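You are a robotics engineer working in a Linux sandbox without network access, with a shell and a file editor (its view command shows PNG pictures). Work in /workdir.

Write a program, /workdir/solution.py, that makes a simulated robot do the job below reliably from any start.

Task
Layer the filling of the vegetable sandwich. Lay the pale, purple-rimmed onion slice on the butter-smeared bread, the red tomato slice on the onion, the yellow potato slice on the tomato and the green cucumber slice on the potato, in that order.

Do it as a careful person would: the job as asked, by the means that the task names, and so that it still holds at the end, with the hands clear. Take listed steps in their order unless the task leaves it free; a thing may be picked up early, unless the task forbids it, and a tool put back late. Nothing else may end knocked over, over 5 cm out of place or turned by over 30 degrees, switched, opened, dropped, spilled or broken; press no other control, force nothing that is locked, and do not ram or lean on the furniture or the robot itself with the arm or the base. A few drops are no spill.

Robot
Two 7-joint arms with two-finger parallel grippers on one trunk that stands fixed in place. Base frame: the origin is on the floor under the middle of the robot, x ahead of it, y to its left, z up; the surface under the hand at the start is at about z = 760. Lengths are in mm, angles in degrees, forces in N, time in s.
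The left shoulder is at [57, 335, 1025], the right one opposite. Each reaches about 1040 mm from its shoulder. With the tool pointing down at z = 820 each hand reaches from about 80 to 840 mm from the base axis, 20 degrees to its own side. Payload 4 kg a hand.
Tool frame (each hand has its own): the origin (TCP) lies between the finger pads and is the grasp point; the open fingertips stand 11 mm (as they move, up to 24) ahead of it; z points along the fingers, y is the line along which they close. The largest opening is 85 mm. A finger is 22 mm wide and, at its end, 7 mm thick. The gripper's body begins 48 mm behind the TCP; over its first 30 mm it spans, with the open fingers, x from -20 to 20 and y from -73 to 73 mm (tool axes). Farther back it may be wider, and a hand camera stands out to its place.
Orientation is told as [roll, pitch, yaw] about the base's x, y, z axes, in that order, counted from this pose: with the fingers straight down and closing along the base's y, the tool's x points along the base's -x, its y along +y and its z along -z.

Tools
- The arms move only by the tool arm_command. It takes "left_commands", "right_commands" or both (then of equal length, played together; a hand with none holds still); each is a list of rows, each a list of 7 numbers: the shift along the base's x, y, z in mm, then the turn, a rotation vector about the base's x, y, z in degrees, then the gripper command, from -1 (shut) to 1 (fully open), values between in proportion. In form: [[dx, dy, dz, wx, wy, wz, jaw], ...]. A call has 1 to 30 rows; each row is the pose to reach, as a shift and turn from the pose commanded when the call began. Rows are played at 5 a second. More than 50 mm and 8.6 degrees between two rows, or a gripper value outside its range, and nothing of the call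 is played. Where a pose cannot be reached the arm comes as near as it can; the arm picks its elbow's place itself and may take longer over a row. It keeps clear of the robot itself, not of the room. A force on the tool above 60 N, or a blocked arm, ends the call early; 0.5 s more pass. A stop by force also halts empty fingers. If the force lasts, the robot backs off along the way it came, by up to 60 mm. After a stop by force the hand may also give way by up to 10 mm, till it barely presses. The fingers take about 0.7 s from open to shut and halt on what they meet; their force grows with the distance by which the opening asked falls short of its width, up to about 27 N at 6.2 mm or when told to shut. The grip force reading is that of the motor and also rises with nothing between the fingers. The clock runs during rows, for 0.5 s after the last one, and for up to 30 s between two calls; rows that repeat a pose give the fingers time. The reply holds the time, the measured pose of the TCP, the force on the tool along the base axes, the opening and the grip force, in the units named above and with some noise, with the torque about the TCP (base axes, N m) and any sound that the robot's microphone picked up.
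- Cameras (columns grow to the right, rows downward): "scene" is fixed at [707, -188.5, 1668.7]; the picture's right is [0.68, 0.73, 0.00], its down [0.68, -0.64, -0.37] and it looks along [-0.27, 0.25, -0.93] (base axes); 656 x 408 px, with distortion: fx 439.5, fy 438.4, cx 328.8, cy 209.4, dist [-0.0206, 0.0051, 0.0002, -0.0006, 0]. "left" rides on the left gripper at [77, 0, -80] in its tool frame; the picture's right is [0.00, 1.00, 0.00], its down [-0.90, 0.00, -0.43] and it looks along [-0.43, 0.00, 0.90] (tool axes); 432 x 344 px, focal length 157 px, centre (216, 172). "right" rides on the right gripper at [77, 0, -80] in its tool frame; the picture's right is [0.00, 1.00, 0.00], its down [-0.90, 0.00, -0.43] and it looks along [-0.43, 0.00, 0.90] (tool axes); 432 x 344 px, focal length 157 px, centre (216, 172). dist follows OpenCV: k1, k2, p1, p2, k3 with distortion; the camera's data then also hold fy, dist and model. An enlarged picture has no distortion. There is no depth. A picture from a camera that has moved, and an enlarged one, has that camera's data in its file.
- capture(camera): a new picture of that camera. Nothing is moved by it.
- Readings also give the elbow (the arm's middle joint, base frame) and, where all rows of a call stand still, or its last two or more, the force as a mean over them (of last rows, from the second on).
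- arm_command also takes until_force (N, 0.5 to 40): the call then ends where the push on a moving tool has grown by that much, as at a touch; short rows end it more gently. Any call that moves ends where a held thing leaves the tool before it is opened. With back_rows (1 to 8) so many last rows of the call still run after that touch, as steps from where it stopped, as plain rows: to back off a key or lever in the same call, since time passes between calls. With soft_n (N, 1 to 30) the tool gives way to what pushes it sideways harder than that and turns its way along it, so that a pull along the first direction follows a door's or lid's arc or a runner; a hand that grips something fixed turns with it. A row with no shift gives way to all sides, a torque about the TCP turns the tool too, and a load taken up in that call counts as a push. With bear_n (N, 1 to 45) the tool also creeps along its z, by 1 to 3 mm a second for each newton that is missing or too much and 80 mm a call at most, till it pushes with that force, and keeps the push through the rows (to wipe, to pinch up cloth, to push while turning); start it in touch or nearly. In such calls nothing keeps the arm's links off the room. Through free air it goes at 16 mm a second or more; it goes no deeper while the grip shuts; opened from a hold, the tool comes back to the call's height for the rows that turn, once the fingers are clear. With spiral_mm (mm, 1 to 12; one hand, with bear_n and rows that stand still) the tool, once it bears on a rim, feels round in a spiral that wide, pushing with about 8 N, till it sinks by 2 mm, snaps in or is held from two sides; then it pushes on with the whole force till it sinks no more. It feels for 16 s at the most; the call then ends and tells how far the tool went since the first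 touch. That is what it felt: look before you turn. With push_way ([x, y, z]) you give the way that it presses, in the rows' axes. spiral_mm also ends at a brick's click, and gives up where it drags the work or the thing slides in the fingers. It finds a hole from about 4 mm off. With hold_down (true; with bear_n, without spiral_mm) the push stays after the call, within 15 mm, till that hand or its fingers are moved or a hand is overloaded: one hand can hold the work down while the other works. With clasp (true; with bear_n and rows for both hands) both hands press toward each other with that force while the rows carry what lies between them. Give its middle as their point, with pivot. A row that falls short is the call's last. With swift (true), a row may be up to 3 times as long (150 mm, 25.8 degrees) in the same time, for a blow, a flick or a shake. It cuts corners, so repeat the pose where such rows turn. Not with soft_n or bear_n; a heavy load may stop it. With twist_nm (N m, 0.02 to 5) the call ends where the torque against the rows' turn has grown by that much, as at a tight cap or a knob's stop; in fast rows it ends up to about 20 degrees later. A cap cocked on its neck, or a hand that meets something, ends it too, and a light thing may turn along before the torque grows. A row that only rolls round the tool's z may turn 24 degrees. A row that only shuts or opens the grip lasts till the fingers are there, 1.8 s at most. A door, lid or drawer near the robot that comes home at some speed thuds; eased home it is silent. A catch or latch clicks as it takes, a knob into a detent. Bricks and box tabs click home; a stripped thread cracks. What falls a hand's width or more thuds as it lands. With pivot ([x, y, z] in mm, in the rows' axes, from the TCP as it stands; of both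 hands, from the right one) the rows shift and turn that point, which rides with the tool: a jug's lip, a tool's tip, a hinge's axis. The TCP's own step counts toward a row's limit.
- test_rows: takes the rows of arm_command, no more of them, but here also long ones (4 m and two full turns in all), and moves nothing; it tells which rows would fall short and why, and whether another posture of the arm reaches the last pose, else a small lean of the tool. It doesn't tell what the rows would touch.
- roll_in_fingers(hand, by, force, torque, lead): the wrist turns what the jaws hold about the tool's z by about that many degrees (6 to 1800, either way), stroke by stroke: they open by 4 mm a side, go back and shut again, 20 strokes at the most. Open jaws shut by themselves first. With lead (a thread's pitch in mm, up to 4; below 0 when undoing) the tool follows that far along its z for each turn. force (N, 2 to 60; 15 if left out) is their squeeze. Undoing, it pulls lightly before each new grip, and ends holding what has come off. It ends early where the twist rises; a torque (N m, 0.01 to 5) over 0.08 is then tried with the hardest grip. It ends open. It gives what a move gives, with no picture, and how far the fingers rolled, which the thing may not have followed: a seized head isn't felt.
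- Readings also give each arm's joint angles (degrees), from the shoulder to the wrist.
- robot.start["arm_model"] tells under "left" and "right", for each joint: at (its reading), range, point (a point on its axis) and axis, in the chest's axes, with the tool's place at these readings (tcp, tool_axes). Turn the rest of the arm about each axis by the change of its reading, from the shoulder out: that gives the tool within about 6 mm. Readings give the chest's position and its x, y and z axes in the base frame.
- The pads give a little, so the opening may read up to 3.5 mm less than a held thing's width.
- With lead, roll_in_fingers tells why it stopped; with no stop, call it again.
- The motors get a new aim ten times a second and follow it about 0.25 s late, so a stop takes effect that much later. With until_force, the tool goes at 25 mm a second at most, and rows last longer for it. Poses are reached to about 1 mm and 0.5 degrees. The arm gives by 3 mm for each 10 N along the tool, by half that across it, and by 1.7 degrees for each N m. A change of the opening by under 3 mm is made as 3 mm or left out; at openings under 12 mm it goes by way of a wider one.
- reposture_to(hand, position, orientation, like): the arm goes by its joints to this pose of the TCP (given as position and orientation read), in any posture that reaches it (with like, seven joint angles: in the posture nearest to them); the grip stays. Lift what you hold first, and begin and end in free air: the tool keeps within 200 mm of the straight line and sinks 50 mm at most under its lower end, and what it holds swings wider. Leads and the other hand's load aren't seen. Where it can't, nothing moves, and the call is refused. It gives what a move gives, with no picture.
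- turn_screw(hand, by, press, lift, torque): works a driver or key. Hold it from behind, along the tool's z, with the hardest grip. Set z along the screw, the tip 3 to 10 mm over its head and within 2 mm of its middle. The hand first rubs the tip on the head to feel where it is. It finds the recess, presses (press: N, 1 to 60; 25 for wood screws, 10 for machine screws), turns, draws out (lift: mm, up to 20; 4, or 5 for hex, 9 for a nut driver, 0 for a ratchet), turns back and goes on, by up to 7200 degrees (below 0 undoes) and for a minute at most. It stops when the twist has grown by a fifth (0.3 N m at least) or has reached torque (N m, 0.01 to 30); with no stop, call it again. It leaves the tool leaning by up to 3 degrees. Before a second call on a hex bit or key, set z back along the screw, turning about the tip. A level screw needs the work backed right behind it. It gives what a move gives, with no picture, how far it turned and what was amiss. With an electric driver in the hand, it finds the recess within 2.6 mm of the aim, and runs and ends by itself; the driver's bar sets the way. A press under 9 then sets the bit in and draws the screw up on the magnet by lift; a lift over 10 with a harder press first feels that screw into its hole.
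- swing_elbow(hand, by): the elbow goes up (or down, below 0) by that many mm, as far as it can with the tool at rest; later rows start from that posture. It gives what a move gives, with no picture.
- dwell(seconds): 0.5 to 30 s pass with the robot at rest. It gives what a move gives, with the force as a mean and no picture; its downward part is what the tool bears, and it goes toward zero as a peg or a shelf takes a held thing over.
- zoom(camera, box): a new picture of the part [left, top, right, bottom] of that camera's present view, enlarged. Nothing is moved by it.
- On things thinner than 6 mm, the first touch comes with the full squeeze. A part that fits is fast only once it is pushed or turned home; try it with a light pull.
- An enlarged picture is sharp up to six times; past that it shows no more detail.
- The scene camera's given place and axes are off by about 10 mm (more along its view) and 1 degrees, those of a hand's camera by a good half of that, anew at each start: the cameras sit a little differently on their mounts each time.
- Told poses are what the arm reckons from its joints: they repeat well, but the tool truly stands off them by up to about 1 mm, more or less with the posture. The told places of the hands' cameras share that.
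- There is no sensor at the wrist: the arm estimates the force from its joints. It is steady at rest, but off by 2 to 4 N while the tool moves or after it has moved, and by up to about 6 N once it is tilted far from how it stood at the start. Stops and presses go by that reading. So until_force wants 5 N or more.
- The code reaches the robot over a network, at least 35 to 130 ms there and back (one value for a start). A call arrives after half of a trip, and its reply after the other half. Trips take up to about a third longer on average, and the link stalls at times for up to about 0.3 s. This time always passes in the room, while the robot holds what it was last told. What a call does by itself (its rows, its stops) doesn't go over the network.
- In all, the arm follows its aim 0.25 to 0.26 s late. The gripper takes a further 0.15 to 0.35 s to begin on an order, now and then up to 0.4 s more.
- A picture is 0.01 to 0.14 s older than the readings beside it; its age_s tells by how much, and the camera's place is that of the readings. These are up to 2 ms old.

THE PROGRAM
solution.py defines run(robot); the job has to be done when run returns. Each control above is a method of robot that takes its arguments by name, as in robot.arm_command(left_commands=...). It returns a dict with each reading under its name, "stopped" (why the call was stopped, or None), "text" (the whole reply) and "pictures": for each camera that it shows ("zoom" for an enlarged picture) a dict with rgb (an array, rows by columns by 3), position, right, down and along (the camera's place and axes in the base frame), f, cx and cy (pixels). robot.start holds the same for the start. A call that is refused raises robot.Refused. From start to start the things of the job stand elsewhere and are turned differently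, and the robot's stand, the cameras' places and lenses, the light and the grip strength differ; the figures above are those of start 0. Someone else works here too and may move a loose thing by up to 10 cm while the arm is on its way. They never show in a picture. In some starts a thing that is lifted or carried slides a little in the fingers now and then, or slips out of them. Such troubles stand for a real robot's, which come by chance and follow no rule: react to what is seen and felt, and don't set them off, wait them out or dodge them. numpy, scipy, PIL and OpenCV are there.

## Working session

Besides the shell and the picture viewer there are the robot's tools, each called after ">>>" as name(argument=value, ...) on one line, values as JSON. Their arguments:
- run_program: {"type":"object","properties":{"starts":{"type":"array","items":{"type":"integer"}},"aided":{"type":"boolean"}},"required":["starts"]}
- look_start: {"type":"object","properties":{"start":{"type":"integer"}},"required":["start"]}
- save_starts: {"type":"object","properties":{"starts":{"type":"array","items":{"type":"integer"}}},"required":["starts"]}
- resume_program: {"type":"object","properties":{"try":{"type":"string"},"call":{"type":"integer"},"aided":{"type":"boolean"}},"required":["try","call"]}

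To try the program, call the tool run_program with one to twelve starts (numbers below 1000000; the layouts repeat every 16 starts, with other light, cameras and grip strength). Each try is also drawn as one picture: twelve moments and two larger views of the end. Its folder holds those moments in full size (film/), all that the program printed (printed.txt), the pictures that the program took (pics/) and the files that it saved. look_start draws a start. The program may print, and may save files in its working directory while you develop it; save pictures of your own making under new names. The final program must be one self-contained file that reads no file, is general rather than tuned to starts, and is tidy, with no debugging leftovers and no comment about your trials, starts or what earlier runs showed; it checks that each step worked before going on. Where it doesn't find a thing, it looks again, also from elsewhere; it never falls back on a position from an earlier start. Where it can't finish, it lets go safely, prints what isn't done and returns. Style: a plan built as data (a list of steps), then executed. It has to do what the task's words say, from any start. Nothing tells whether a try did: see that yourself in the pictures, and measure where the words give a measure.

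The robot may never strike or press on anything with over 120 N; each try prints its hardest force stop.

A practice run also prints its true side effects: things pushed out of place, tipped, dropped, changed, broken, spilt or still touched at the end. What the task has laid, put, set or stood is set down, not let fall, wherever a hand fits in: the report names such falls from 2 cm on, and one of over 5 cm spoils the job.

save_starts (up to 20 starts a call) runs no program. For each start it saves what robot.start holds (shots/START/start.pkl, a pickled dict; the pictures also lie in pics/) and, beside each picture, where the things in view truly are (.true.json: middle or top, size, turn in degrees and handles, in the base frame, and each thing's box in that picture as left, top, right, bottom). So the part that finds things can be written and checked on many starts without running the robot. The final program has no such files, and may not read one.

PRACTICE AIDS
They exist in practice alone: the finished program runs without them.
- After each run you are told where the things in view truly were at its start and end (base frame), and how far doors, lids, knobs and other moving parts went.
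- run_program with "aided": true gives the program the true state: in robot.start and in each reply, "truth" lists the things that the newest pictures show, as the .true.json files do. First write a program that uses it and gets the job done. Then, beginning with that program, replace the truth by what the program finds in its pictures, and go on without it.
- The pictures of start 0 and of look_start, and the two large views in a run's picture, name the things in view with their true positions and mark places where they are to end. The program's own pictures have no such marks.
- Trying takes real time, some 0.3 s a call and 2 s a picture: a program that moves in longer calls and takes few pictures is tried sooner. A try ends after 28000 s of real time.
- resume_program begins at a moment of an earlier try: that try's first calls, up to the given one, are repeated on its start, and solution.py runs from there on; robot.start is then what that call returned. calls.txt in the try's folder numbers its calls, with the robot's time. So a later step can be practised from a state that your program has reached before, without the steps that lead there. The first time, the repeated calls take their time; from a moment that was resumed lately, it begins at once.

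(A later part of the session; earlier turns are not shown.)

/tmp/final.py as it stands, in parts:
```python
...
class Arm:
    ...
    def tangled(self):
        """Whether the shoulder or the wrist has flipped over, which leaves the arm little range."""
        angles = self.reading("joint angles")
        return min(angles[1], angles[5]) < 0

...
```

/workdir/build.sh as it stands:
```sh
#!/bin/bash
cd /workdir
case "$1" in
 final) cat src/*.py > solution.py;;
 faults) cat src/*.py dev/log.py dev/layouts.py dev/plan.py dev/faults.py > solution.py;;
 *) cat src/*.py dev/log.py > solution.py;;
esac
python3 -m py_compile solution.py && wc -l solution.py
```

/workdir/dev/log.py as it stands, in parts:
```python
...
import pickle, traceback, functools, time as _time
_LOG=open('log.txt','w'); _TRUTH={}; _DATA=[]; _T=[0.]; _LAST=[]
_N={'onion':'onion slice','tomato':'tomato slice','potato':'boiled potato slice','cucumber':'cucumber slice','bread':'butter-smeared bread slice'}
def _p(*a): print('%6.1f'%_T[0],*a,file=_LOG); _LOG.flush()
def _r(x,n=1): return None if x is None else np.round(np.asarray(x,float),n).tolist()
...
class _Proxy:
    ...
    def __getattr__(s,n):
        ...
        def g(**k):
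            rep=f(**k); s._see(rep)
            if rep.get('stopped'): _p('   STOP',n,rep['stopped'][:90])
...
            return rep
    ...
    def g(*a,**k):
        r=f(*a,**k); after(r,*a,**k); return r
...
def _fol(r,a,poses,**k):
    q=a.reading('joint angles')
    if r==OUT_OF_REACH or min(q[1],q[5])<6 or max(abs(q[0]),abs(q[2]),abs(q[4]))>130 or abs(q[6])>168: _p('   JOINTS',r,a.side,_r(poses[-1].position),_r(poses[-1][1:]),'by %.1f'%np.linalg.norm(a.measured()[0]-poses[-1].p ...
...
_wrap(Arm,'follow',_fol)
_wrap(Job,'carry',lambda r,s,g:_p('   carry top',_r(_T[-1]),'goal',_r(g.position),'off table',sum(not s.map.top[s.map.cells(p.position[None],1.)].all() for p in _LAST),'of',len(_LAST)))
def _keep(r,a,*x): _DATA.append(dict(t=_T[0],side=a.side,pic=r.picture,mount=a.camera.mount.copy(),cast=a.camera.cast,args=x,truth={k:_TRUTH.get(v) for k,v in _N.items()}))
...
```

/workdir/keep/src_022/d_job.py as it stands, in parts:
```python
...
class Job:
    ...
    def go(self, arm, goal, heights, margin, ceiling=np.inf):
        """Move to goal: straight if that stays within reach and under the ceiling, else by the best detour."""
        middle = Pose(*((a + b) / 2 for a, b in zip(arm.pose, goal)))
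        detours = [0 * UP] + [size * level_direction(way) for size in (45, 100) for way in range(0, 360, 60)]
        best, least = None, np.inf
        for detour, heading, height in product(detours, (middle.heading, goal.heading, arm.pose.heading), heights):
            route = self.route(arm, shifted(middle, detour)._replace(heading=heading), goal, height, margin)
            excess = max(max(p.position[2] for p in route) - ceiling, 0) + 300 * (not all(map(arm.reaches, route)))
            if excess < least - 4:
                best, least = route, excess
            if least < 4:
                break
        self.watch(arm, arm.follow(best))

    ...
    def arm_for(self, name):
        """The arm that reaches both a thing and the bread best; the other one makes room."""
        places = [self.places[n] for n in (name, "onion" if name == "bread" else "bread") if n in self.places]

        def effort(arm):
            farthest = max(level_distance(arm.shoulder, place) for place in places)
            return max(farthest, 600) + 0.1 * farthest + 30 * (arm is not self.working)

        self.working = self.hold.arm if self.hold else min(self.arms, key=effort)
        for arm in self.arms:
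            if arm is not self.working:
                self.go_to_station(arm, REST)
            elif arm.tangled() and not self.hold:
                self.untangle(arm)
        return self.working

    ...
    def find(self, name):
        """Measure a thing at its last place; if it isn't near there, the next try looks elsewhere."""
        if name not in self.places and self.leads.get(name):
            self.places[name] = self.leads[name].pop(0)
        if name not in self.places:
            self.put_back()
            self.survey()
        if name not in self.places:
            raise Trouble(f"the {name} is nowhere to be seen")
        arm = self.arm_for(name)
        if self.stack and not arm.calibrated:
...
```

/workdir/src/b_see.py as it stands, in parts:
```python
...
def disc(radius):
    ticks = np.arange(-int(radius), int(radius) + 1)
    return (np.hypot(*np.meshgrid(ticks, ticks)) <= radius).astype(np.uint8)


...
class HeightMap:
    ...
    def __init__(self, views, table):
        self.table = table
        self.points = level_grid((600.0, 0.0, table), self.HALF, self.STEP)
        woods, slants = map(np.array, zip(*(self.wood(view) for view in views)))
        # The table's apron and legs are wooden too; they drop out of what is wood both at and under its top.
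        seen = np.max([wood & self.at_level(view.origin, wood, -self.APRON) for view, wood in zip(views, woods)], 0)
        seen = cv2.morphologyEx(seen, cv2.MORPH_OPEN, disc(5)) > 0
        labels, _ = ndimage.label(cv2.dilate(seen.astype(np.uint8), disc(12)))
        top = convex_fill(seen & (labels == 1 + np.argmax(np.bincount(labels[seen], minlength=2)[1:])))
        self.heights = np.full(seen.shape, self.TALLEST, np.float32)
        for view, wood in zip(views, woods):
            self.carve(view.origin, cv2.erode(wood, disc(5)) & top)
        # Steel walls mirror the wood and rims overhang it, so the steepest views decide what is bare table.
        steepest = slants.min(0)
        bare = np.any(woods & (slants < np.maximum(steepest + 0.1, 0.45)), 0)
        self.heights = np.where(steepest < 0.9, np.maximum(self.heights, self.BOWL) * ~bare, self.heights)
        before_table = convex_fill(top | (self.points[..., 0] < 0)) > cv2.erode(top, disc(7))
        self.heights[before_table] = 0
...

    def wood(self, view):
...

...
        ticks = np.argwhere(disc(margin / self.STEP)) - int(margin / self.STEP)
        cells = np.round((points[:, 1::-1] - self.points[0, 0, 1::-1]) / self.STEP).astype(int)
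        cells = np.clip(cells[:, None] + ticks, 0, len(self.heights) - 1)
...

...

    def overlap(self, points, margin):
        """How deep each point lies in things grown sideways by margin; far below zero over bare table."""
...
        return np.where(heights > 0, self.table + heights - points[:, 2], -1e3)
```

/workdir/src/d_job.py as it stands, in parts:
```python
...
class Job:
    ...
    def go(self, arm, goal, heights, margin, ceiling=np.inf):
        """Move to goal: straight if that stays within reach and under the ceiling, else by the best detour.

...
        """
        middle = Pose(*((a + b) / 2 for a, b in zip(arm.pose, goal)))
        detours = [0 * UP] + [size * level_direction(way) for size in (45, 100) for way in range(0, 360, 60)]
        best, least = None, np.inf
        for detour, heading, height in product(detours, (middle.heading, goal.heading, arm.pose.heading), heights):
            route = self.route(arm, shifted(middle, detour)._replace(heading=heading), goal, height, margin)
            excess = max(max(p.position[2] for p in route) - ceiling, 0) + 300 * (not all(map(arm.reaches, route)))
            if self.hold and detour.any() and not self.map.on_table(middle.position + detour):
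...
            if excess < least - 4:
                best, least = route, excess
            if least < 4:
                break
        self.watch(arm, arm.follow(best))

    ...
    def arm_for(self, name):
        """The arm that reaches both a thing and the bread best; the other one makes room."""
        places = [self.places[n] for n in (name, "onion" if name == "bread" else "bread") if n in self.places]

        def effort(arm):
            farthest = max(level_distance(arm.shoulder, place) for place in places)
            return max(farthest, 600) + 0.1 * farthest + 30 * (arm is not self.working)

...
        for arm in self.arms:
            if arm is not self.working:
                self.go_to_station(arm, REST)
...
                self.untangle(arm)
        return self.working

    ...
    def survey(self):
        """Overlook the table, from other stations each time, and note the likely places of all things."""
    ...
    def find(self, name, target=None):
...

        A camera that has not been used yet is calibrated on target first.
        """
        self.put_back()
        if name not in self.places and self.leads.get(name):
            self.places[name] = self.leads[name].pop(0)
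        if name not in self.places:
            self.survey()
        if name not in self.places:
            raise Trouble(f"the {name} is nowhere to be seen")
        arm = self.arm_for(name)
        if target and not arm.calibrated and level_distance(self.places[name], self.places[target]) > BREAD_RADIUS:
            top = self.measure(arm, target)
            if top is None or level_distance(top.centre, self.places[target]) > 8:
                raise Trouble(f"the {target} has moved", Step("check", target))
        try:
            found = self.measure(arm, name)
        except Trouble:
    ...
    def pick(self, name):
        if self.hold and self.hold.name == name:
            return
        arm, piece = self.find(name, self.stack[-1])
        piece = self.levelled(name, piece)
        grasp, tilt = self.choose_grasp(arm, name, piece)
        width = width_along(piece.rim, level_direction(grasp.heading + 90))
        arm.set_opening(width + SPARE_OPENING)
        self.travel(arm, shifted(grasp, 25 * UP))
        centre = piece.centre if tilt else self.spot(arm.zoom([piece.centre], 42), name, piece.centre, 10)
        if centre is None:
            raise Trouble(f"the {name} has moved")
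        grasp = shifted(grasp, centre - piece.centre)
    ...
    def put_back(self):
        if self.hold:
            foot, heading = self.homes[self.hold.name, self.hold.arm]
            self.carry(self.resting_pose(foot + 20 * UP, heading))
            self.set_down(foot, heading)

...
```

```bash
cd /workdir && python3 - <<'E'
def sub(f,a,b):
    s=open(f).read(); assert s.count(a)==1,(f,a); open(f,'w').write(s.replace(a,b))
f='src/d_job.py'
sub(f,'''        if name not in self.places:
            self.put_back()
            self.survey()
''','''        if name not in self.places:
            self.survey()
''')
sub(f,'''        if name not in self.places and self.leads.get(name):
''','''        self.put_back()
        if name not in self.places and self.leads.get(name):
''')
sub(f,'''        self.put_back()
        arm, piece = self.find(name, self.stack[-1])
''','''        arm, piece = self.find(name, self.stack[-1])
''')
sub(f,'''        """Measure a thing at its last place; if it isn't near there, the next try looks elsewhere.
''','''        """Measure a thing at its last place, empty-handed; if it isn't near there, the next try looks elsewhere.
''')
sub(f,'''        self.working = self.hold.arm if self.hold else min(self.arms, key=effort)
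''','''        self.working = min(self.arms, key=effort)
''')
sub(f,'''            elif arm.tangled() and not self.hold:
''','''            elif arm.tangled():
''')
sub(f,'''        """Move to goal: straight if that stays within reach and under the ceiling, else by the best detour."""
''','''        """Move to goal: straight if that stays within reach and under the ceiling, else by the best detour.

        With a slice in the fingers, detours past the table's edge count as worse.
        """
''')
sub(f,'''            if excess < least - 4:
''','''            if self.hold and detour.any() and not self.map.on_table(middle.position + 1.3 * detour):
                excess += 40
            if excess < least - 4:
''')
f='src/b_see.py'
sub(f,'''        self.heights[before_table] = 0
''','''        self.heights[before_table] = 0
        self.top = top > 0
''')
sub(f,'''    def overlap(self, points, margin):
        """How deep each point lies in things grown sideways by margin; far below zero over bare table."""
        ticks = np.argwhere(disc(margin / self.STEP)) - int(margin / self.STEP)
        cells = np.round((points[:, 1::-1] - self.points[0, 0, 1::-1]) / self.STEP).astype(int)
        cells = np.clip(cells[:, None] + ticks, 0, len(self.heights) - 1)
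        heights = self.heights[cells[..., 0], cells[..., 1]].max(1)
''','''    def cells(self, points, margin):
        """Rows and columns of the cells within margin of each point."""
        ticks = np.argwhere(disc(margin / self.STEP)) - int(margin / self.STEP)
        cells = np.round((points[:, 1::-1] - self.points[0, 0, 1::-1]) / self.STEP).astype(int)
        cells = np.clip(cells[:, None] + ticks, 0, len(self.heights) - 1)
        return cells[..., 0], cells[..., 1]

    def on_table(self, point):
        return bool(self.top[self.cells(point[None], 20.0)].all())

    def overlap(self, points, margin):
        """How deep each point lies in things grown sideways by margin; far below zero over bare table."""
        heights = self.heights[self.cells(points, margin)].max(1)
''')
sub('src/d_job.py','on_table(middle.position + 1.3 * detour)','on_table(middle.position + detour)')
sub('dev/log.py',"""if 'sound' in rep.get('text','').lower() : _p('   SOUND',[l for l in rep['text'].splitlines() if 'sound' in l.lower()])""","""if 'heard' in rep.get('text','').lower() : _p('   SOUND',[l for l in rep['text'].splitlines() if 'heard' in l.lower()])""")
sub('dev/log.py',"""    _T.append(max(p.position[2] for p in poses))""","""    _T.append(max(p.position[2] for p in poses)); _LAST[:]=poses""")
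sub('dev/log.py',"""_p('   carry top',_r(_T[-1]),'goal',_r(g.position)))""","""_p('   carry top',_r(_T[-1]),'goal',_r(g.position),'off table',sum(not s.map.top[s.map.cells(p.position[None],1.)].all() for p in _LAST),'of',len(_LAST)))""")
sub('dev/log.py',"_T=[0.]\n","_T=[0.]; _LAST=[]\n")
E
awk 'length>120{print FILENAME": "FNR": "length}' src/*.py
cat > dev/plan.py <<'E'
def _PLANF(k):
    P={3:{'tomato':('stack',(45,-60)),'cucumber':('askew',(12,6))},
       10:{'onion':('stack',(20,70)),'potato':('carry',.7,False)},
       15:{'potato':('stack',(60,60)),'tomato':('moved',(50,-40))},
       6:{'cucumber':('stack',(10,-90)),'onion':('askew',(22,0))},
       7:{'tomato':('stack',(70,-60)),'potato':('carry',.4,False)},
       13:{'onion':('stack',(70,60)),'potato':('askew',(-10,-6)),'cucumber':('stack',(0,25))}}
    return P.get(k,{})
E
./build.sh faults; sed -n '/    def check(self/,/self.stack.append/p' src/d_job.py
```

```text
1401 solution.py
    def check(self, name):
        """Measure a layer where it lies, and count it to the stack if it lies squarely on the one before."""
        del self.stack[LAYERS.index(name):]
        arm, found = self.find(name)
        if self.stack and not self.seated(name, found):
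            near = self.places["bread"]
            if found.centre[2] > near[2] + thickness(name) - 3:
                near = np.append(found.centre[:2], near[2])
            bread = find_bread(arm.capture(), near, 130, covered=True)
            if bread is not None and level_distance(bread, self.places["bread"]) > 8:
                self.shift_stack(bread - self.places["bread"])
                self.update_map()
            if not self.seated(name, found):
                raise Trouble(f"the {name} does not lie squarely on the {self.stack[-1]}", Step("pick", name))
        if self.stack:
            self.places[name] = np.append(found.centre[:2], self.places[self.stack[-1]][2] + thickness(name))
        self.stack.append(name)
```

>>> run_program(starts=[371,378,383,374,375,381], aided=true)

```text
start 371: the program ran to its end; ended at 628 s after 437 calls; force stops 0; side effects: none; picture: runs/025_start371/film.png
truly, at the start (base frame, mm): onion slice middle [608.0, -349.0, 764.0], turned -57.0 degrees; butter-smeared bread slice middle [512.0, -33.0, 786.0]; tomato slice middle [722.0, 277.0, 764.0], turned 95.0 degrees; boiled potato slice middle [459.0, 101.0, 764.0], turned -31.0 degrees; cucumber slice middle [817.0, -3.0, 763.0], turned 96.0 degrees; steel butter spoon middle [503.0, -231.0, 766.0], turned 77.0 degrees; steel plate of salad slices middle [540.0, 405.0, 769.0], turned -90.0 degrees; bread slice middle [498.0, -38.0, 773.0]; speckled side plate middle [496.0, -41.0, 769.0], turned -90.0 degrees; tomato ketchup bottle flip lid middle [875.0, -350.0, 960.0], turned to -0.0 degrees (shut 0.0, open 150.0); lunch box lid middle [730.0, -523.0, 827.0], turned to -0.0 degrees (shut 0.0, open 105.0)
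truly, at the end (base frame, mm): onion slice middle [509.0, -32.0, 795.0], turned -22.0 degrees; butter-smeared bread slice middle [512.0, -33.0, 785.0]; tomato slice middle [511.0, -31.0, 803.0], turned 16.0 degrees; boiled potato slice middle [511.0, -31.0, 812.0], turned -11.0 degrees; cucumber slice middle [511.0, -31.0, 819.0], turned 105.0 degrees; steel plate of salad slices middle [540.0, 405.0, 769.0], turned -90.0 degrees; lunch box lid middle [730.0, -523.0, 827.0], turned to -0.0 degrees (shut 0.0, open 105.0); steel plate of onion and potato middle [540.0, 660.0, 769.0], turned -90.0 degrees; lunch box middle [730.0, -520.0, 782.0], turned -2.0 degrees; sandwich press lid middle [607.0, -795.0, 853.0], turned to -0.0 degrees (shut 0.0, open 100.0); tomato ketchup bottle flip lid middle [875.0, -350.0, 960.0], turned to -0.0 degrees (shut 0.0, open 150.0); sandwich press switch middle [721.0, -685.0, 788.0], turned to -7.0 degrees (shut -7.0, open 7.0); steel butter spoon middle [503.0, -231.0, 766.0], turned 77.0 degrees; sandwich press middle [584.0, -795.0, 794.0], turned 90.0 degrees; tomato ketchup bottle middle [875.0, -350.0, 858.0], turned -98.0 degrees; dial middle [890.0, -480.0, 808.0], turned to 0.0 degrees (shut 0.0, open 355.0)
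truly, parts that move: tomato ketchup bottle flip lid turns from 0 (shut) to 150 (open) degrees: -0 at the start, -0 to -0 on the way, -0 at the end; lunch box lid turns from 0 (shut) to 105 (open) degrees: -0 at the start, -0 to -0 on the way, -0 at the end; sandwich press lid turns from 0 (shut) to 100 (open) degrees: -0 at the start, -0 to -0 on the way, -0 at the end; sandwich press switch turns from -7 (shut) to 7 (open) degrees: -7 at the start, -7 to -7 on the way, -7 at the end; dial turns from 0 (shut) to 355 (open) degrees: 0 at the start, 0 to 0 on the way, 0 at the end
lay tomato: the onion has moved
check cucumber: the cucumber does not lie squarely on the potato
Done: onion, tomato, potato and cucumber lie on the buttered bread in that order.

start 378: the program ran to its end; ended at 596 s after 452 calls; force stops 0; side effects: none; picture: runs/025_start378/film.png
truly, at the start (base frame, mm): onion slice middle [671.0, -221.0, 764.0], turned 104.0 degrees; butter-smeared bread slice middle [462.0, -83.0, 786.0]; tomato slice middle [372.0, 65.0, 764.0], turned 80.0 degrees; boiled potato slice middle [463.0, 128.0, 764.0], turned 36.0 degrees; cucumber slice middle [595.0, 17.0, 763.0], turned 108.0 degrees; steel plate of salad slices middle [490.0, 355.0, 769.0], turned -90.0 degrees; steel butter spoon middle [453.0, -281.0, 766.0], turned 77.0 degrees; bread slice middle [448.0, -88.0, 773.0]; speckled side plate middle [446.0, -91.0, 769.0], turned -90.0 degrees; block of soft butter middle [785.0, 211.0, 777.0]; steel butter dish middle [785.0, 210.0, 767.0], turned -90.0 degrees; tomato ketchup bottle flip lid middle [825.0, -400.0, 960.0], turned to -0.0 degrees (shut 0.0, open 150.0); bread slice middle [762.0, 418.0, 786.0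]; bread slice middle [759.0, 420.0, 773.0]; plate of spare bread middle [760.0, 420.0, 769.0], turned -50.0 degrees; steel bowl of green chutney middle [828.0, 50.0, 782.0], turned -90.0 degrees
truly, at the end (base frame, mm): onion slice middle [461.0, -83.0, 795.0], turned 179.0 degrees; butter-smeared bread slice middle [462.0, -83.0, 785.0]; tomato slice middle [462.0, -83.0, 803.0], turned -10.0 degrees; boiled potato slice middle [460.0, -85.0, 812.0], turned 93.0 degrees; cucumber slice middle [459.0, -86.0, 819.0], turned 107.0 degrees; lunch box lid middle [680.0, -573.0, 827.0], turned to -0.0 degrees (shut 0.0, open 105.0); steel plate of salad slices middle [490.0, 355.0, 769.0], turned -90.0 degrees; steel plate of onion and potato middle [490.0, 610.0, 769.0], turned -90.0 degrees; lunch box middle [680.0, -570.0, 782.0], turned -2.0 degrees; steel butter spoon middle [453.0, -281.0, 766.0], turned 77.0 degrees; bread slice middle [762.0, 418.0, 786.0]; bread slice middle [759.0, 420.0, 773.0]; tomato ketchup bottle middle [825.0, -400.0, 858.0], turned -98.0 degrees; plate of spare bread middle [760.0, 420.0, 769.0], turned -50.0 degrees; steel chutney spoon middle [762.0, 571.0, 766.0], turned -6.0 degrees; dial middle [840.0, -530.0, 808.0], turned to 0.0 degrees (shut 0.0, open 355.0)
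truly, parts that move: tomato ketchup bottle flip lid turns from 0 (shut) to 150 (open) degrees: -0 at the start, -0 to -0 on the way, -0 at the end; lunch box lid turns from 0 (shut) to 105 (open) degrees: -0 at the start, -0 to -0 on the way, -0 at the end; sandwich press switch turns from -7 (shut) to 7 (open) degrees: -7 at the start, -7 to -7 on the way, -7 at the end; sandwich press lid turns from 0 (shut) to 100 (open) degrees: -0 at the start, -0 to -0 on the way, -0 at the end; dial turns from 0 (shut) to 355 (open) degrees: 0 at the start, 0 to 0 on the way, 0 at the end
lay onion: the bread has moved
lay potato: the potato is not in the fingers
Done: onion, tomato, potato and cucumber lie on the buttered bread in that order.

start 383: the program ran to its end; ended at 683 s after 478 calls; force stops 0; side effects: none; picture: runs/025_start383/film.png
truly, at the start (base frame, mm): onion slice middle [709.0, -17.0, 764.0], turned -92.0 degrees; butter-smeared bread slice middle [412.0, 17.0, 786.0]; tomato slice middle [505.0, 283.0, 764.0], turned 113.0 degrees; boiled potato slice middle [535.0, 46.0, 764.0], turned 168.0 degrees; cucumber slice middle [681.0, -152.0, 763.0], turned -137.0 degrees; steel butter spoon middle [403.0, -181.0, 766.0], turned 77.0 degrees; tomato ketchup bottle flip lid middle [775.0, -300.0, 960.0], turned to -0.0 degrees (shut 0.0, open 150.0); bread slice middle [398.0, 12.0, 773.0]; speckled side plate middle [396.0, 9.0, 769.0], turned -90.0 degrees; tomato ketchup bottle middle [775.0, -300.0, 858.0], turned -98.0 degrees; tiny steel salt bowl middle [752.0, -205.0, 774.0], turned -90.0 degrees; small steel dip bowl middle [788.0, -100.0, 778.0], turned -90.0 degrees; block of soft butter middle [735.0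, 311.0, 777.0]; steel butter dish middle [735.0, 310.0, 767.0], turned -90.0 degrees; steel bowl of green chutney middle [778.0, 150.0, 782.0], turned -90.0 degrees; steel plate of salad slices middle [440.0, 455.0, 769.0], turned -90.0 degrees
truly, at the end (base frame, mm): onion slice middle [410.0, 18.0, 795.0], turned -27.0 degrees; butter-smeared bread slice middle [412.0, 17.0, 786.0]; tomato slice middle [411.0, 19.0, 803.0], turned 88.0 degrees; boiled potato slice middle [412.0, 18.0, 812.0], turned 81.0 degrees; cucumber slice middle [412.0, 19.0, 819.0], turned -79.0 degrees; lunch box lid middle [630.0, -473.0, 827.0], turned to -0.0 degrees (shut 0.0, open 105.0); steel plate of salad slices middle [440.0, 455.0, 769.0], turned -90.0 degrees; lunch box middle [630.0, -470.0, 782.0], turned -2.0 degrees; sandwich press switch middle [621.0, -635.0, 788.0], turned to -7.0 degrees (shut -7.0, open 7.0); tomato ketchup bottle flip lid middle [775.0, -300.0, 960.0], turned to -0.0 degrees (shut 0.0, open 150.0); bread slice middle [712.0, 518.0, 786.0]; sandwich press lid middle [507.0, -745.0, 853.0], turned to -0.0 degrees (shut 0.0, open 100.0); bread slice middle [709.0, 520.0, 773.0]; plate of spare bread middle [710.0, 520.0, 769.0], turned -50.0 degrees; dial middle [790.0, -430.0, 808.0], turned to 0.0 degrees (shut 0.0, open 355.0); sandwich press middle [484.0, -745.0, 794.0], turned 90.0 degrees
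truly, parts that move: tomato ketchup bottle flip lid turns from 0 (shut) to 150 (open) degrees: -0 at the start, -0 to -0 on the way, -0 at the end; lunch box lid turns from 0 (shut) to 105 (open) degrees: -0 at the start, -0 to -0 on the way, -0 at the end; dial turns from 0 (shut) to 355 (open) degrees: 0 at the start, 0 to 0 on the way, 0 at the end; sandwich press switch turns from -7 (shut) to 7 (open) degrees: -7 at the start, -7 to -7 on the way, -7 at the end; sandwich press lid turns from 0 (shut) to 100 (open) degrees: -0 at the start, -0 to -0 on the way, -0 at the end
pick tomato: the tomato has moved
lay potato: the tomato has moved
check tomato: the tomato does not lie squarely on the onion
Done: onion, tomato, potato and cucumber lie on the buttered bread in that order.

start 374: the program ran to its end; ended at 617 s after 442 calls; force stops 0; side effects: none; picture: runs/025_start374/film.png
truly, at the start (base frame, mm): onion slice middle [581.0, -93.0, 764.0], turned -117.0 degrees; butter-smeared bread slice middle [462.0, -33.0, 786.0]; tomato slice middle [415.0, 200.0, 764.0], turned -158.0 degrees; boiled potato slice middle [415.0, 102.0, 764.0], turned 47.0 degrees; cucumber slice middle [567.0, 114.0, 763.0], turned 109.0 degrees; bread slice middle [448.0, -38.0, 773.0]; speckled side plate middle [446.0, -41.0, 769.0], turned -90.0 degrees; steel plate of salad slices middle [490.0, 405.0, 769.0], turned -90.0 degrees; steel butter spoon middle [453.0, -231.0, 766.0], turned 77.0 degrees; block of soft butter middle [785.0, 261.0, 777.0]; bread slice middle [762.0, 468.0, 786.0]; steel butter dish middle [785.0, 260.0, 767.0], turned -90.0 degrees; bread slice middle [759.0, 470.0, 773.0]; plate of spare bread middle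 [760.0, 470.0, 769.0], turned -50.0 degrees; tiny steel salt bowl middle [802.0, -255.0, 774.0], turned -90.0 degrees; small steel dip bowl middle [838.0, -150.0, 778.0], turned -90.0 degrees
truly, at the end (base frame, mm): onion slice middle [460.0, -32.0, 795.0], turned -12.0 degrees; butter-smeared bread slice middle [462.0, -33.0, 786.0]; tomato slice middle [461.0, -34.0, 803.0], turned -119.0 degrees; boiled potato slice middle [462.0, -34.0, 812.0], turned 78.0 degrees; cucumber slice middle [462.0, -34.0, 819.0], turned 74.0 degrees; lunch box lid middle [680.0, -523.0, 827.0], turned to -0.0 degrees (shut 0.0, open 105.0); steel plate of salad slices middle [490.0, 405.0, 769.0], turned -90.0 degrees; lunch box middle [680.0, -520.0, 782.0], turned -2.0 degrees; steel plate of onion and potato middle [490.0, 660.0, 769.0], turned -90.0 degrees; bread slice middle [762.0, 468.0, 786.0]; bread slice middle [759.0, 470.0, 773.0]; plate of spare bread middle [760.0, 470.0, 769.0], turned -50.0 degrees; sandwich press lid middle [557.0, -795.0, 853.0], turned to -0.0 degrees (shut 0.0, open 100.0); tomato ketchup bottle middle [825.0, -350.0, 858.0], turned -98.0 degrees; steel butter spoon middle [453.0, -231.0, 766.0], turned 77.0 degrees; dial middle [840.0, -480.0, 808.0], turned to 0.0 degrees (shut 0.0, open 355.0)
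truly, parts that move: lunch box lid turns from 0 (shut) to 105 (open) degrees: -0 at the start, -0 to -0 on the way, -0 at the end; dial turns from 0 (shut) to 355 (open) degrees: 0 at the start, 0 to 0 on the way, 0 at the end; sandwich press lid turns from 0 (shut) to 100 (open) degrees: -0 at the start, -0 to -0 on the way, -0 at the end; tomato ketchup bottle flip lid turns from 0 (shut) to 150 (open) degrees: -0 at the start, -0 to -0 on the way, -0 at the end
check onion: the onion does not lie squarely on the bread
lay cucumber: the potato has moved
Done: onion, tomato, potato and cucumber lie on the buttered bread in that order.

start 375: the program ran to its end; ended at 1024 s after 727 calls; force stops 0; side effects: none; picture: runs/025_start375/film.png
truly, at the start (base frame, mm): onion slice middle [652.0, -626.0, 764.0], turned -59.0 degrees; butter-smeared bread slice middle [586.0, -349.0, 786.0]; tomato slice middle [794.0, -383.0, 764.0], turned -36.0 degrees; boiled potato slice middle [712.0, -398.0, 764.0], turned 138.0 degrees; cucumber slice middle [749.0, -611.0, 763.0], turned -173.0 degrees; lunch box lid middle [394.0, -850.0, 827.0], turned to -0.0 degrees (shut 0.0, open 105.0); tomato ketchup bottle flip lid middle [619.0, -830.0, 960.0], turned to -0.0 degrees (shut 0.0, open 150.0); steel butter spoon middle [440.0, -483.0, 766.0], turned 32.0 degrees; lunch box middle [396.0, -848.0, 782.0], turned -47.0 degrees; tomato ketchup bottle middle [619.0, -831.0, 858.0], turned -143.0 degrees; tiny steel salt bowl middle [670.0, -747.0, 774.0], turned -135.0 degrees; dial middle [538.0, -933.0, 808.0], turned to 0.0 degrees (shut 0.0, open 355.0); kitchen timer middle [538.0, -933.0, 777.0], turned -135.0 degrees; sandwich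 press switch middle [273.0, -959.0, 788.0], turned to -7.0 degrees (shut -7.0, open 7.0); bread slice middle [573.0, -344.0, 773.0]; speckled side plate middle [570.0, -344.0, 769.0], turned -135.0 degrees
truly, at the end (base frame, mm): onion slice middle [583.0, -352.0, 796.0], turned 21.0 degrees; butter-smeared bread slice middle [587.0, -355.0, 786.0]; tomato slice middle [593.0, -353.0, 803.0], turned 97.0 degrees; boiled potato slice middle [670.0, -400.0, 764.0], turned 163.0 degrees; cucumber slice middle [749.0, -611.0, 763.0], turned -173.0 degrees; steel butter spoon middle [440.0, -483.0, 766.0], turned 32.0 degrees; bread slice middle [573.0, -352.0, 773.0]; speckled side plate middle [570.0, -353.0, 769.0], turned -125.0 degrees; tomato ketchup bottle flip lid middle [619.0, -830.0, 960.0], turned to -0.0 degrees (shut 0.0, open 150.0); tiny steel salt bowl middle [670.0, -747.0, 774.0], turned -135.0 degrees; tomato ketchup bottle middle [619.0, -831.0, 858.0], turned -143.0 degrees; small steel dip bowl middle [769.0, -698.0, 778.0], turned -135.0 degrees
truly, parts that move: lunch box lid turns from 0 (shut) to 105 (open) degrees: -0 at the start, -0 to -0 on the way, -0 at the end; tomato ketchup bottle flip lid turns from 0 (shut) to 150 (open) degrees: -0 at the start, -0 to -0 on the way, -0 at the end; dial turns from 0 (shut) to 355 (open) degrees: 0 at the start, 0 to 0 on the way, 0 at the end; sandwich press switch turns from -7 (shut) to 7 (open) degrees: -7 at the start, -7 to -7 on the way, -7 at the end
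lay tomato: the onion has moved
lay potato: the potato is not in the fingers
pick potato: the views of the potato do not agree
pick potato: the potato is not where it was expected
pick potato: a fingertip met something beside the potato
pick potato: a fingertip met something beside the potato
pick potato: a fingertip met something beside the potato
pick potato: a fingertip met something beside the potato
pick potato: a fingertip met something beside the potato
pick potato: the views of the potato do not agree
lay potato: the tomato has moved
check tomato: the views of the tomato do not agree
check tomato: the tomato does not lie squarely on the onion
lay tomato: the onion has moved
check onion: the onion is not where it was expected
check onion: the onion does not lie squarely on the bread
pick potato: a fingertip met something beside the potato
pick potato: a fingertip met something beside the potato
pick potato: a fingertip met something beside the potato
pick potato: a fingertip met something beside the potato
Not done: the potato is not laid, the cucumber is not laid

start 381: the program ran to its end; ended at 891 s after 627 calls; force stops 0; side effects: none; picture: runs/025_start381/film.png
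truly, at the start (base frame, mm): onion slice middle [742.0, -416.0, 764.0], turned -124.0 degrees; butter-smeared bread slice middle [512.0, -83.0, 786.0]; tomato slice middle [801.0, -55.0, 764.0], turned 154.0 degrees; boiled potato slice middle [705.0, 168.0, 764.0], turned -124.0 degrees; cucumber slice middle [656.0, 7.0, 763.0], turned -92.0 degrees; steel plate of salad slices middle [540.0, 355.0, 769.0], turned -90.0 degrees; sandwich press lid middle [607.0, -845.0, 853.0], turned to -0.0 degrees (shut 0.0, open 100.0); sandwich press middle [584.0, -845.0, 794.0], turned 90.0 degrees; sandwich press cord middle [397.0, -1012.0, 795.0]; bread slice middle [498.0, -88.0, 773.0]; speckled side plate middle [496.0, -90.0, 769.0], turned -90.0 degrees; sandwich press switch middle [721.0, -735.0, 788.0], turned to -7.0 degrees (shut -7.0, open 7.0); lunch box lid middle [730.0, -573.0, 827.0], turned to -0.0 degrees (shut 0.0, open 105.0); block of soft butter middle [835.0, 211.0, 777.0]; steel butter dish middle [835.0, 210.0, 767.0], turned -90.0 degrees; lunch box middle [730.0, -570.0, 782.0], turned -2.0 degrees
truly, at the end (base frame, mm): onion slice middle [510.0, -81.0, 795.0], turned -172.0 degrees; butter-smeared bread slice middle [512.0, -83.0, 785.0]; tomato slice middle [511.0, -81.0, 803.0], turned -160.0 degrees; boiled potato slice middle [512.0, -82.0, 812.0], turned -92.0 degrees; cucumber slice middle [514.0, -82.0, 819.0], turned -110.0 degrees; steel plate of salad slices middle [540.0, 355.0, 769.0], turned -90.0 degrees; steel plate of onion and potato middle [540.0, 610.0, 769.0], turned -90.0 degrees; lunch box lid middle [730.0, -573.0, 827.0], turned to -0.0 degrees (shut 0.0, open 105.0); steel butter spoon middle [503.0,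 -281.0, 766.0], turned 77.0 degrees; lunch box middle [730.0, -570.0, 782.0], turned -2.0 degrees; tomato ketchup bottle flip lid middle [875.0, -400.0, 960.0], turned to -0.0 degrees (shut 0.0, open 150.0); bread slice middle [812.0, 418.0, 786.0]; bread slice middle [809.0, 420.0, 773.0]; plate of spare bread middle [810.0, 420.0, 769.0], turned -50.0 degrees; tomato ketchup bottle middle [875.0, -400.0, 858.0], turned -98.0 degrees; sandwich press switch middle [721.0, -735.0, 788.0], turned to -7.0 degrees (shut -7.0, open 7.0)
truly, parts that move: sandwich press lid turns from 0 (shut) to 100 (open) degrees: -0 at the start, -0 to -0 on the way, -0 at the end; sandwich press switch turns from -7 (shut) to 7 (open) degrees: -7 at the start, -7 to -7 on the way, -7 at the end; lunch box lid turns from 0 (shut) to 105 (open) degrees: -0 at the start, -0 to -0 on the way, -0 at the end; tomato ketchup bottle flip lid turns from 0 (shut) to 150 (open) degrees: -0 at the start, -0 to -0 on the way, -0 at the end; dial turns from 0 (shut) to 355 (open) degrees: 0 at the start, 0 to 0 on the way, 0 at the end
lay onion: the bread has moved
check potato: the potato does not lie squarely on the tomato
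lay cucumber: the potato has moved
check potato: the potato does not lie squarely on the tomato
Done: onion, tomato, potato and cucumber lie on the buttered bread in that order.
```

```bash
cd /workdir && grep -v -E " tri |jaw" runs/025_start375/log.txt | sed -n '/FAULT potato/,$p' | cut -c1-170 | head -90; grep -h "carry top" runs/025_*/log.txt | awk '{print $(NF-2)"/"$NF}' | tr '\n' ' '; grep -h SOUND runs/025_*/log.txt | head
```

```text
 382.8 ## FAULT potato ('carry', 0.4, False)
 390.2    dropped at [630.8, -376.2, 825.6]
 392.9    carry top 847.2 goal [523.4, -345.3, 847.2] off table 0 of 11
 398.0 !! the potato is not in the fingers
 398.0 == pick potato try 0
 402.2  sight right potato [500.6, -447.4, 756.0] err [-166.4, -48.4, -12.0] cam z 975.0 lean 0.0
 407.6 !! the views of the potato do not agree
 407.6 == pick potato try 1
 414.8  sight right potato [500.9, -447.7, 756.0] err [-166.1, -48.7, -12.0] cam z 975.0 lean 0.0
 420.1 !! the potato is not where it was expected
 420.1 == pick potato try 2
 428.6  sight right potato [667.9, -398.7, 768.0] err [0.9, 0.3, 0.0] cam z 975.0 lean 0.0
 434.0  measure potato ([667.9, -398.9, 766.8], 'err', [0.9, 0.1, -1.2], 'grad', [-0.01, 0.03], [39.9, 48.3])
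 434.0  grasp right potato turn 40 lean 0 tilt 0
 442.6    STOP arm_command stopped in row 5 (right hand): the force on the tool changed by as much as was asked; the 
 445.9 !! a fingertip met something beside the potato
 445.9 == pick potato try 3
 448.5  sight right potato [668.0, -399.0, 766.8] err [1.0, 0.0, -1.2] cam z 974.0 lean 0.0
 453.9  measure potato ([667.9, -399.1, 766.7], 'err', [0.9, -0.1, -1.3], 'grad', [-0.01, 0.01], [39.9, 49.0])
 453.9  grasp right potato turn 30 lean 0 tilt 0
 462.3    STOP arm_command stopped in row 5 (right hand): the force on the tool changed by as much as was asked; the 
 465.4 !! a fingertip met something beside the potato
 465.4 == pick potato try 4
 467.6  sight right potato [668.1, -399.1, 766.7] err [1.1, -0.1, -1.3] cam z 974.0 lean 0.0
 473.1  measure potato ([668.3, -399.2, 767.3], 'err', [1.3, -0.2, -0.7], 'grad', [-0.02, 0.0], [39.8, 48.8])
 473.1  grasp right potato turn 30 lean 0 tilt 0
 481.2    STOP arm_command stopped in row 4 (right hand): the force on the tool changed by as much as was asked; the 
 484.9 !! a fingertip met something beside the potato
 484.9 == pick potato try 5
 487.8  sight right potato [668.3, -398.9, 767.3] err [1.3, 0.1, -0.7] cam z 974.0 lean 0.0
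 493.3  measure potato ([668.3, -399.0, 767.5], 'err', [1.3, 0.0, -0.5], 'grad', [0.01, 0.02], [39.8, 48.6])
 493.3  grasp right potato turn 40 lean 0 tilt 0
 502.7    STOP arm_command stopped in row 5 (right hand): the force on the tool changed by as much as was asked; the 
 506.0 !! a fingertip met something beside the potato
 506.0 == pick potato try 6
 508.6  sight right potato [669.2, -399.5, 767.5] err [1.2, -0.5, -0.5] cam z 975.0 lean 0.0
 514.2  measure potato ([669.1, -399.6, 767.4], 'err', [1.1, -0.6, -0.6], 'grad', [-0.0, 0.02], [39.8, 48.4])
 514.2  grasp right potato turn 30 lean 0 tilt 0
 522.6    STOP arm_command stopped in row 5 (right hand): the force on the tool changed by as much as was asked; the 
 526.3 !! a fingertip met something beside the potato
 526.3 == pick potato try 7
 528.4  sight right potato [669.3, -399.3, 767.4] err [1.3, -0.3, -0.6] cam z 974.0 lean 0.0
 534.0 !! the views of the potato do not agree
 534.0 == pick potato try 8
 541.0  sight right potato [591.4, -357.6, 816.0] err [-76.6, 41.4, 48.0] cam z 1011.0 lean 0.0
 546.5  measure potato ([592.0, -357.9, 797.7], 'err', [-76.0, 41.1, 29.7], 'grad', [-0.02, 0.04], [44.9, 48.5])
 546.5  grasp right potato turn -80 lean 0 tilt 0
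 595.9    PINCH True vision 48.4 asked 48.9 read 49.0 gf 0.9
 597.8    hold [-0.3, 0.9, 14.8] err [-76.7, 39.8, 63.1] gf 0.5 w 49.0 tilt 0
 597.8 == lay potato try 1
 602.9    carry top 846.3 goal [529.0, -370.8, 846.3] off table 0 of 19
 602.9    hold [-0.3, 0.2, 14.8] err [-139.2, 28.0, 63.3] gf 0.5 w 49.0 tilt 0
 602.9 !! the tomato has moved
 602.9 == check tomato try 0
 607.2    carry top 840.8 goal [713.8, -398.6, 802.8] off table 0 of 18
 612.3    set down at [713.5, -398.6, 760.0] err [0.5, 0.4, -17.0]
 619.5  sight right tomato [490.7, -391.6, 822.0] err [-176.3, -2.6, 33.0] cam z 1029.0 lean 0.0
 625.0 !! the views of the tomato do not agree
 625.0 == check tomato try 1
 632.0  sight right tomato [666.9, -389.2, 780.0] err [-0.1, -0.2, -9.0] cam z 975.0 lean 0.0
 637.7  measure tomato ([667.5, -389.8, 780.3], 'err', [0.5, -0.8, -8.7], 'grad', [-0.22, 0.15], [46.2, 50.8])
 637.7 !! the tomato does not lie squarely on the onion
 637.7 == pick tomato try 0
 644.5  sight right tomato [666.6, -388.8, 780.3] err [-0.4, 0.2, -8.7] cam z 987.0 lean 0.0
 650.1  measure tomato ([667.3, -389.6, 780.3], 'err', [0.3, -0.6, -8.7], 'grad', [-0.19, 0.14], [46.6, 50.7])
 650.1  grasp right tomato turn -31 lean -12 tilt -13
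 695.0    PINCH True vision 50.6 asked 51.1 read 51.7 gf 1.0
 698.1    hold [-4.2, 0.4, 14.3] err [0.2, -2.6, -1.8] gf 0.3 w 51.3 tilt 1
 698.1 == lay tomato try 1
 702.5    carry top 837.9 goal [534.3, -372.2, 837.9] off table 0 of 15
 702.5    hold [-5.7, -0.4, 14.3] err [0.2, -1.8, -1.8] gf 1.0 w 51.3 tilt 1
 702.5 !! the onion has moved
 702.5 == check onion try 0
 710.0    carry top 832.9 goal [799.1, -382.8, 802.4] off table 0 of 23
 716.4    JOINTS the pose is out of its reach right [797.8, -382.3, 828.2] [16.2, 1.3] by 29.7 [-4.0, 82.0, 11.0, 2.0, -11.0, 94.0, 21.0]
 716.4    set down at [793.9, -383.9, 760.0] err [206.9, -30.9, -32.0]
 725.6  sight right onion None err None cam z 1027.0 lean 0.0
 725.6  measure onion None
 725.6 !! the onion is not where it was expected
 725.6 == check onion try 1
 725.6 == survey try 1
 741.3  leads {'bread': ([585.0, -346.0], [-1.8, 7.5, -1.5], 0), 'tomato': ([796.0, -365.0], [2.8, 16.8, 0.0], 2), 'cucumber': ([747.0, -609.0], [-1.6, 1.6, 0.0], 2), 'po
 754.8  sight right onion [715.5, -399.2, 767.0] err [0.5, -0.2, -10.0] cam z 973.0 lean 0.0
 760.5  measure onion ([715.9, -399.0, 769.8], 'err', [0.9, 0.0, -7.2], 'grad', [-0.19, 0.03], [44.7, 49.1])
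 760.5 !! the onion does not lie squarely on the bread
 760.5 == pick onion try 0
 767.3  sight right onion [715.3, -399.1, 769.8] err [0.3, -0.1, -7.2] cam z 977.0 lean 0.0
 773.1  measure onion ([715.8, -399.1, 770.1], 'err', [0.8, -0.1, -6.9], 'grad', [-0.2, 0.03], [44.7, 49.0])
 773.1  grasp right onion turn 0 lean 0 tilt 0
 822.8    PINCH True vision 48.6 asked 48.6 read 48.6 gf 1.0
0/31 0/37 0/38 0/29 0/12 0/27 0/16 0/17 0/10 0/24 0/12 0/22 0/22 0/17 0/27 0/25 0/27 0/27 0/11 0/19 0/18 0/15 0/23 0/19 0/23 0/25 0/25 0/24 0/17 0/7 0/19 0/22 0/36 0/36 0/35 0/27 0/27 0/10 0/20 0/20 0/10 0/18 0/30 0/24 0/14 0/14 0/12 0/17 0/30 
```

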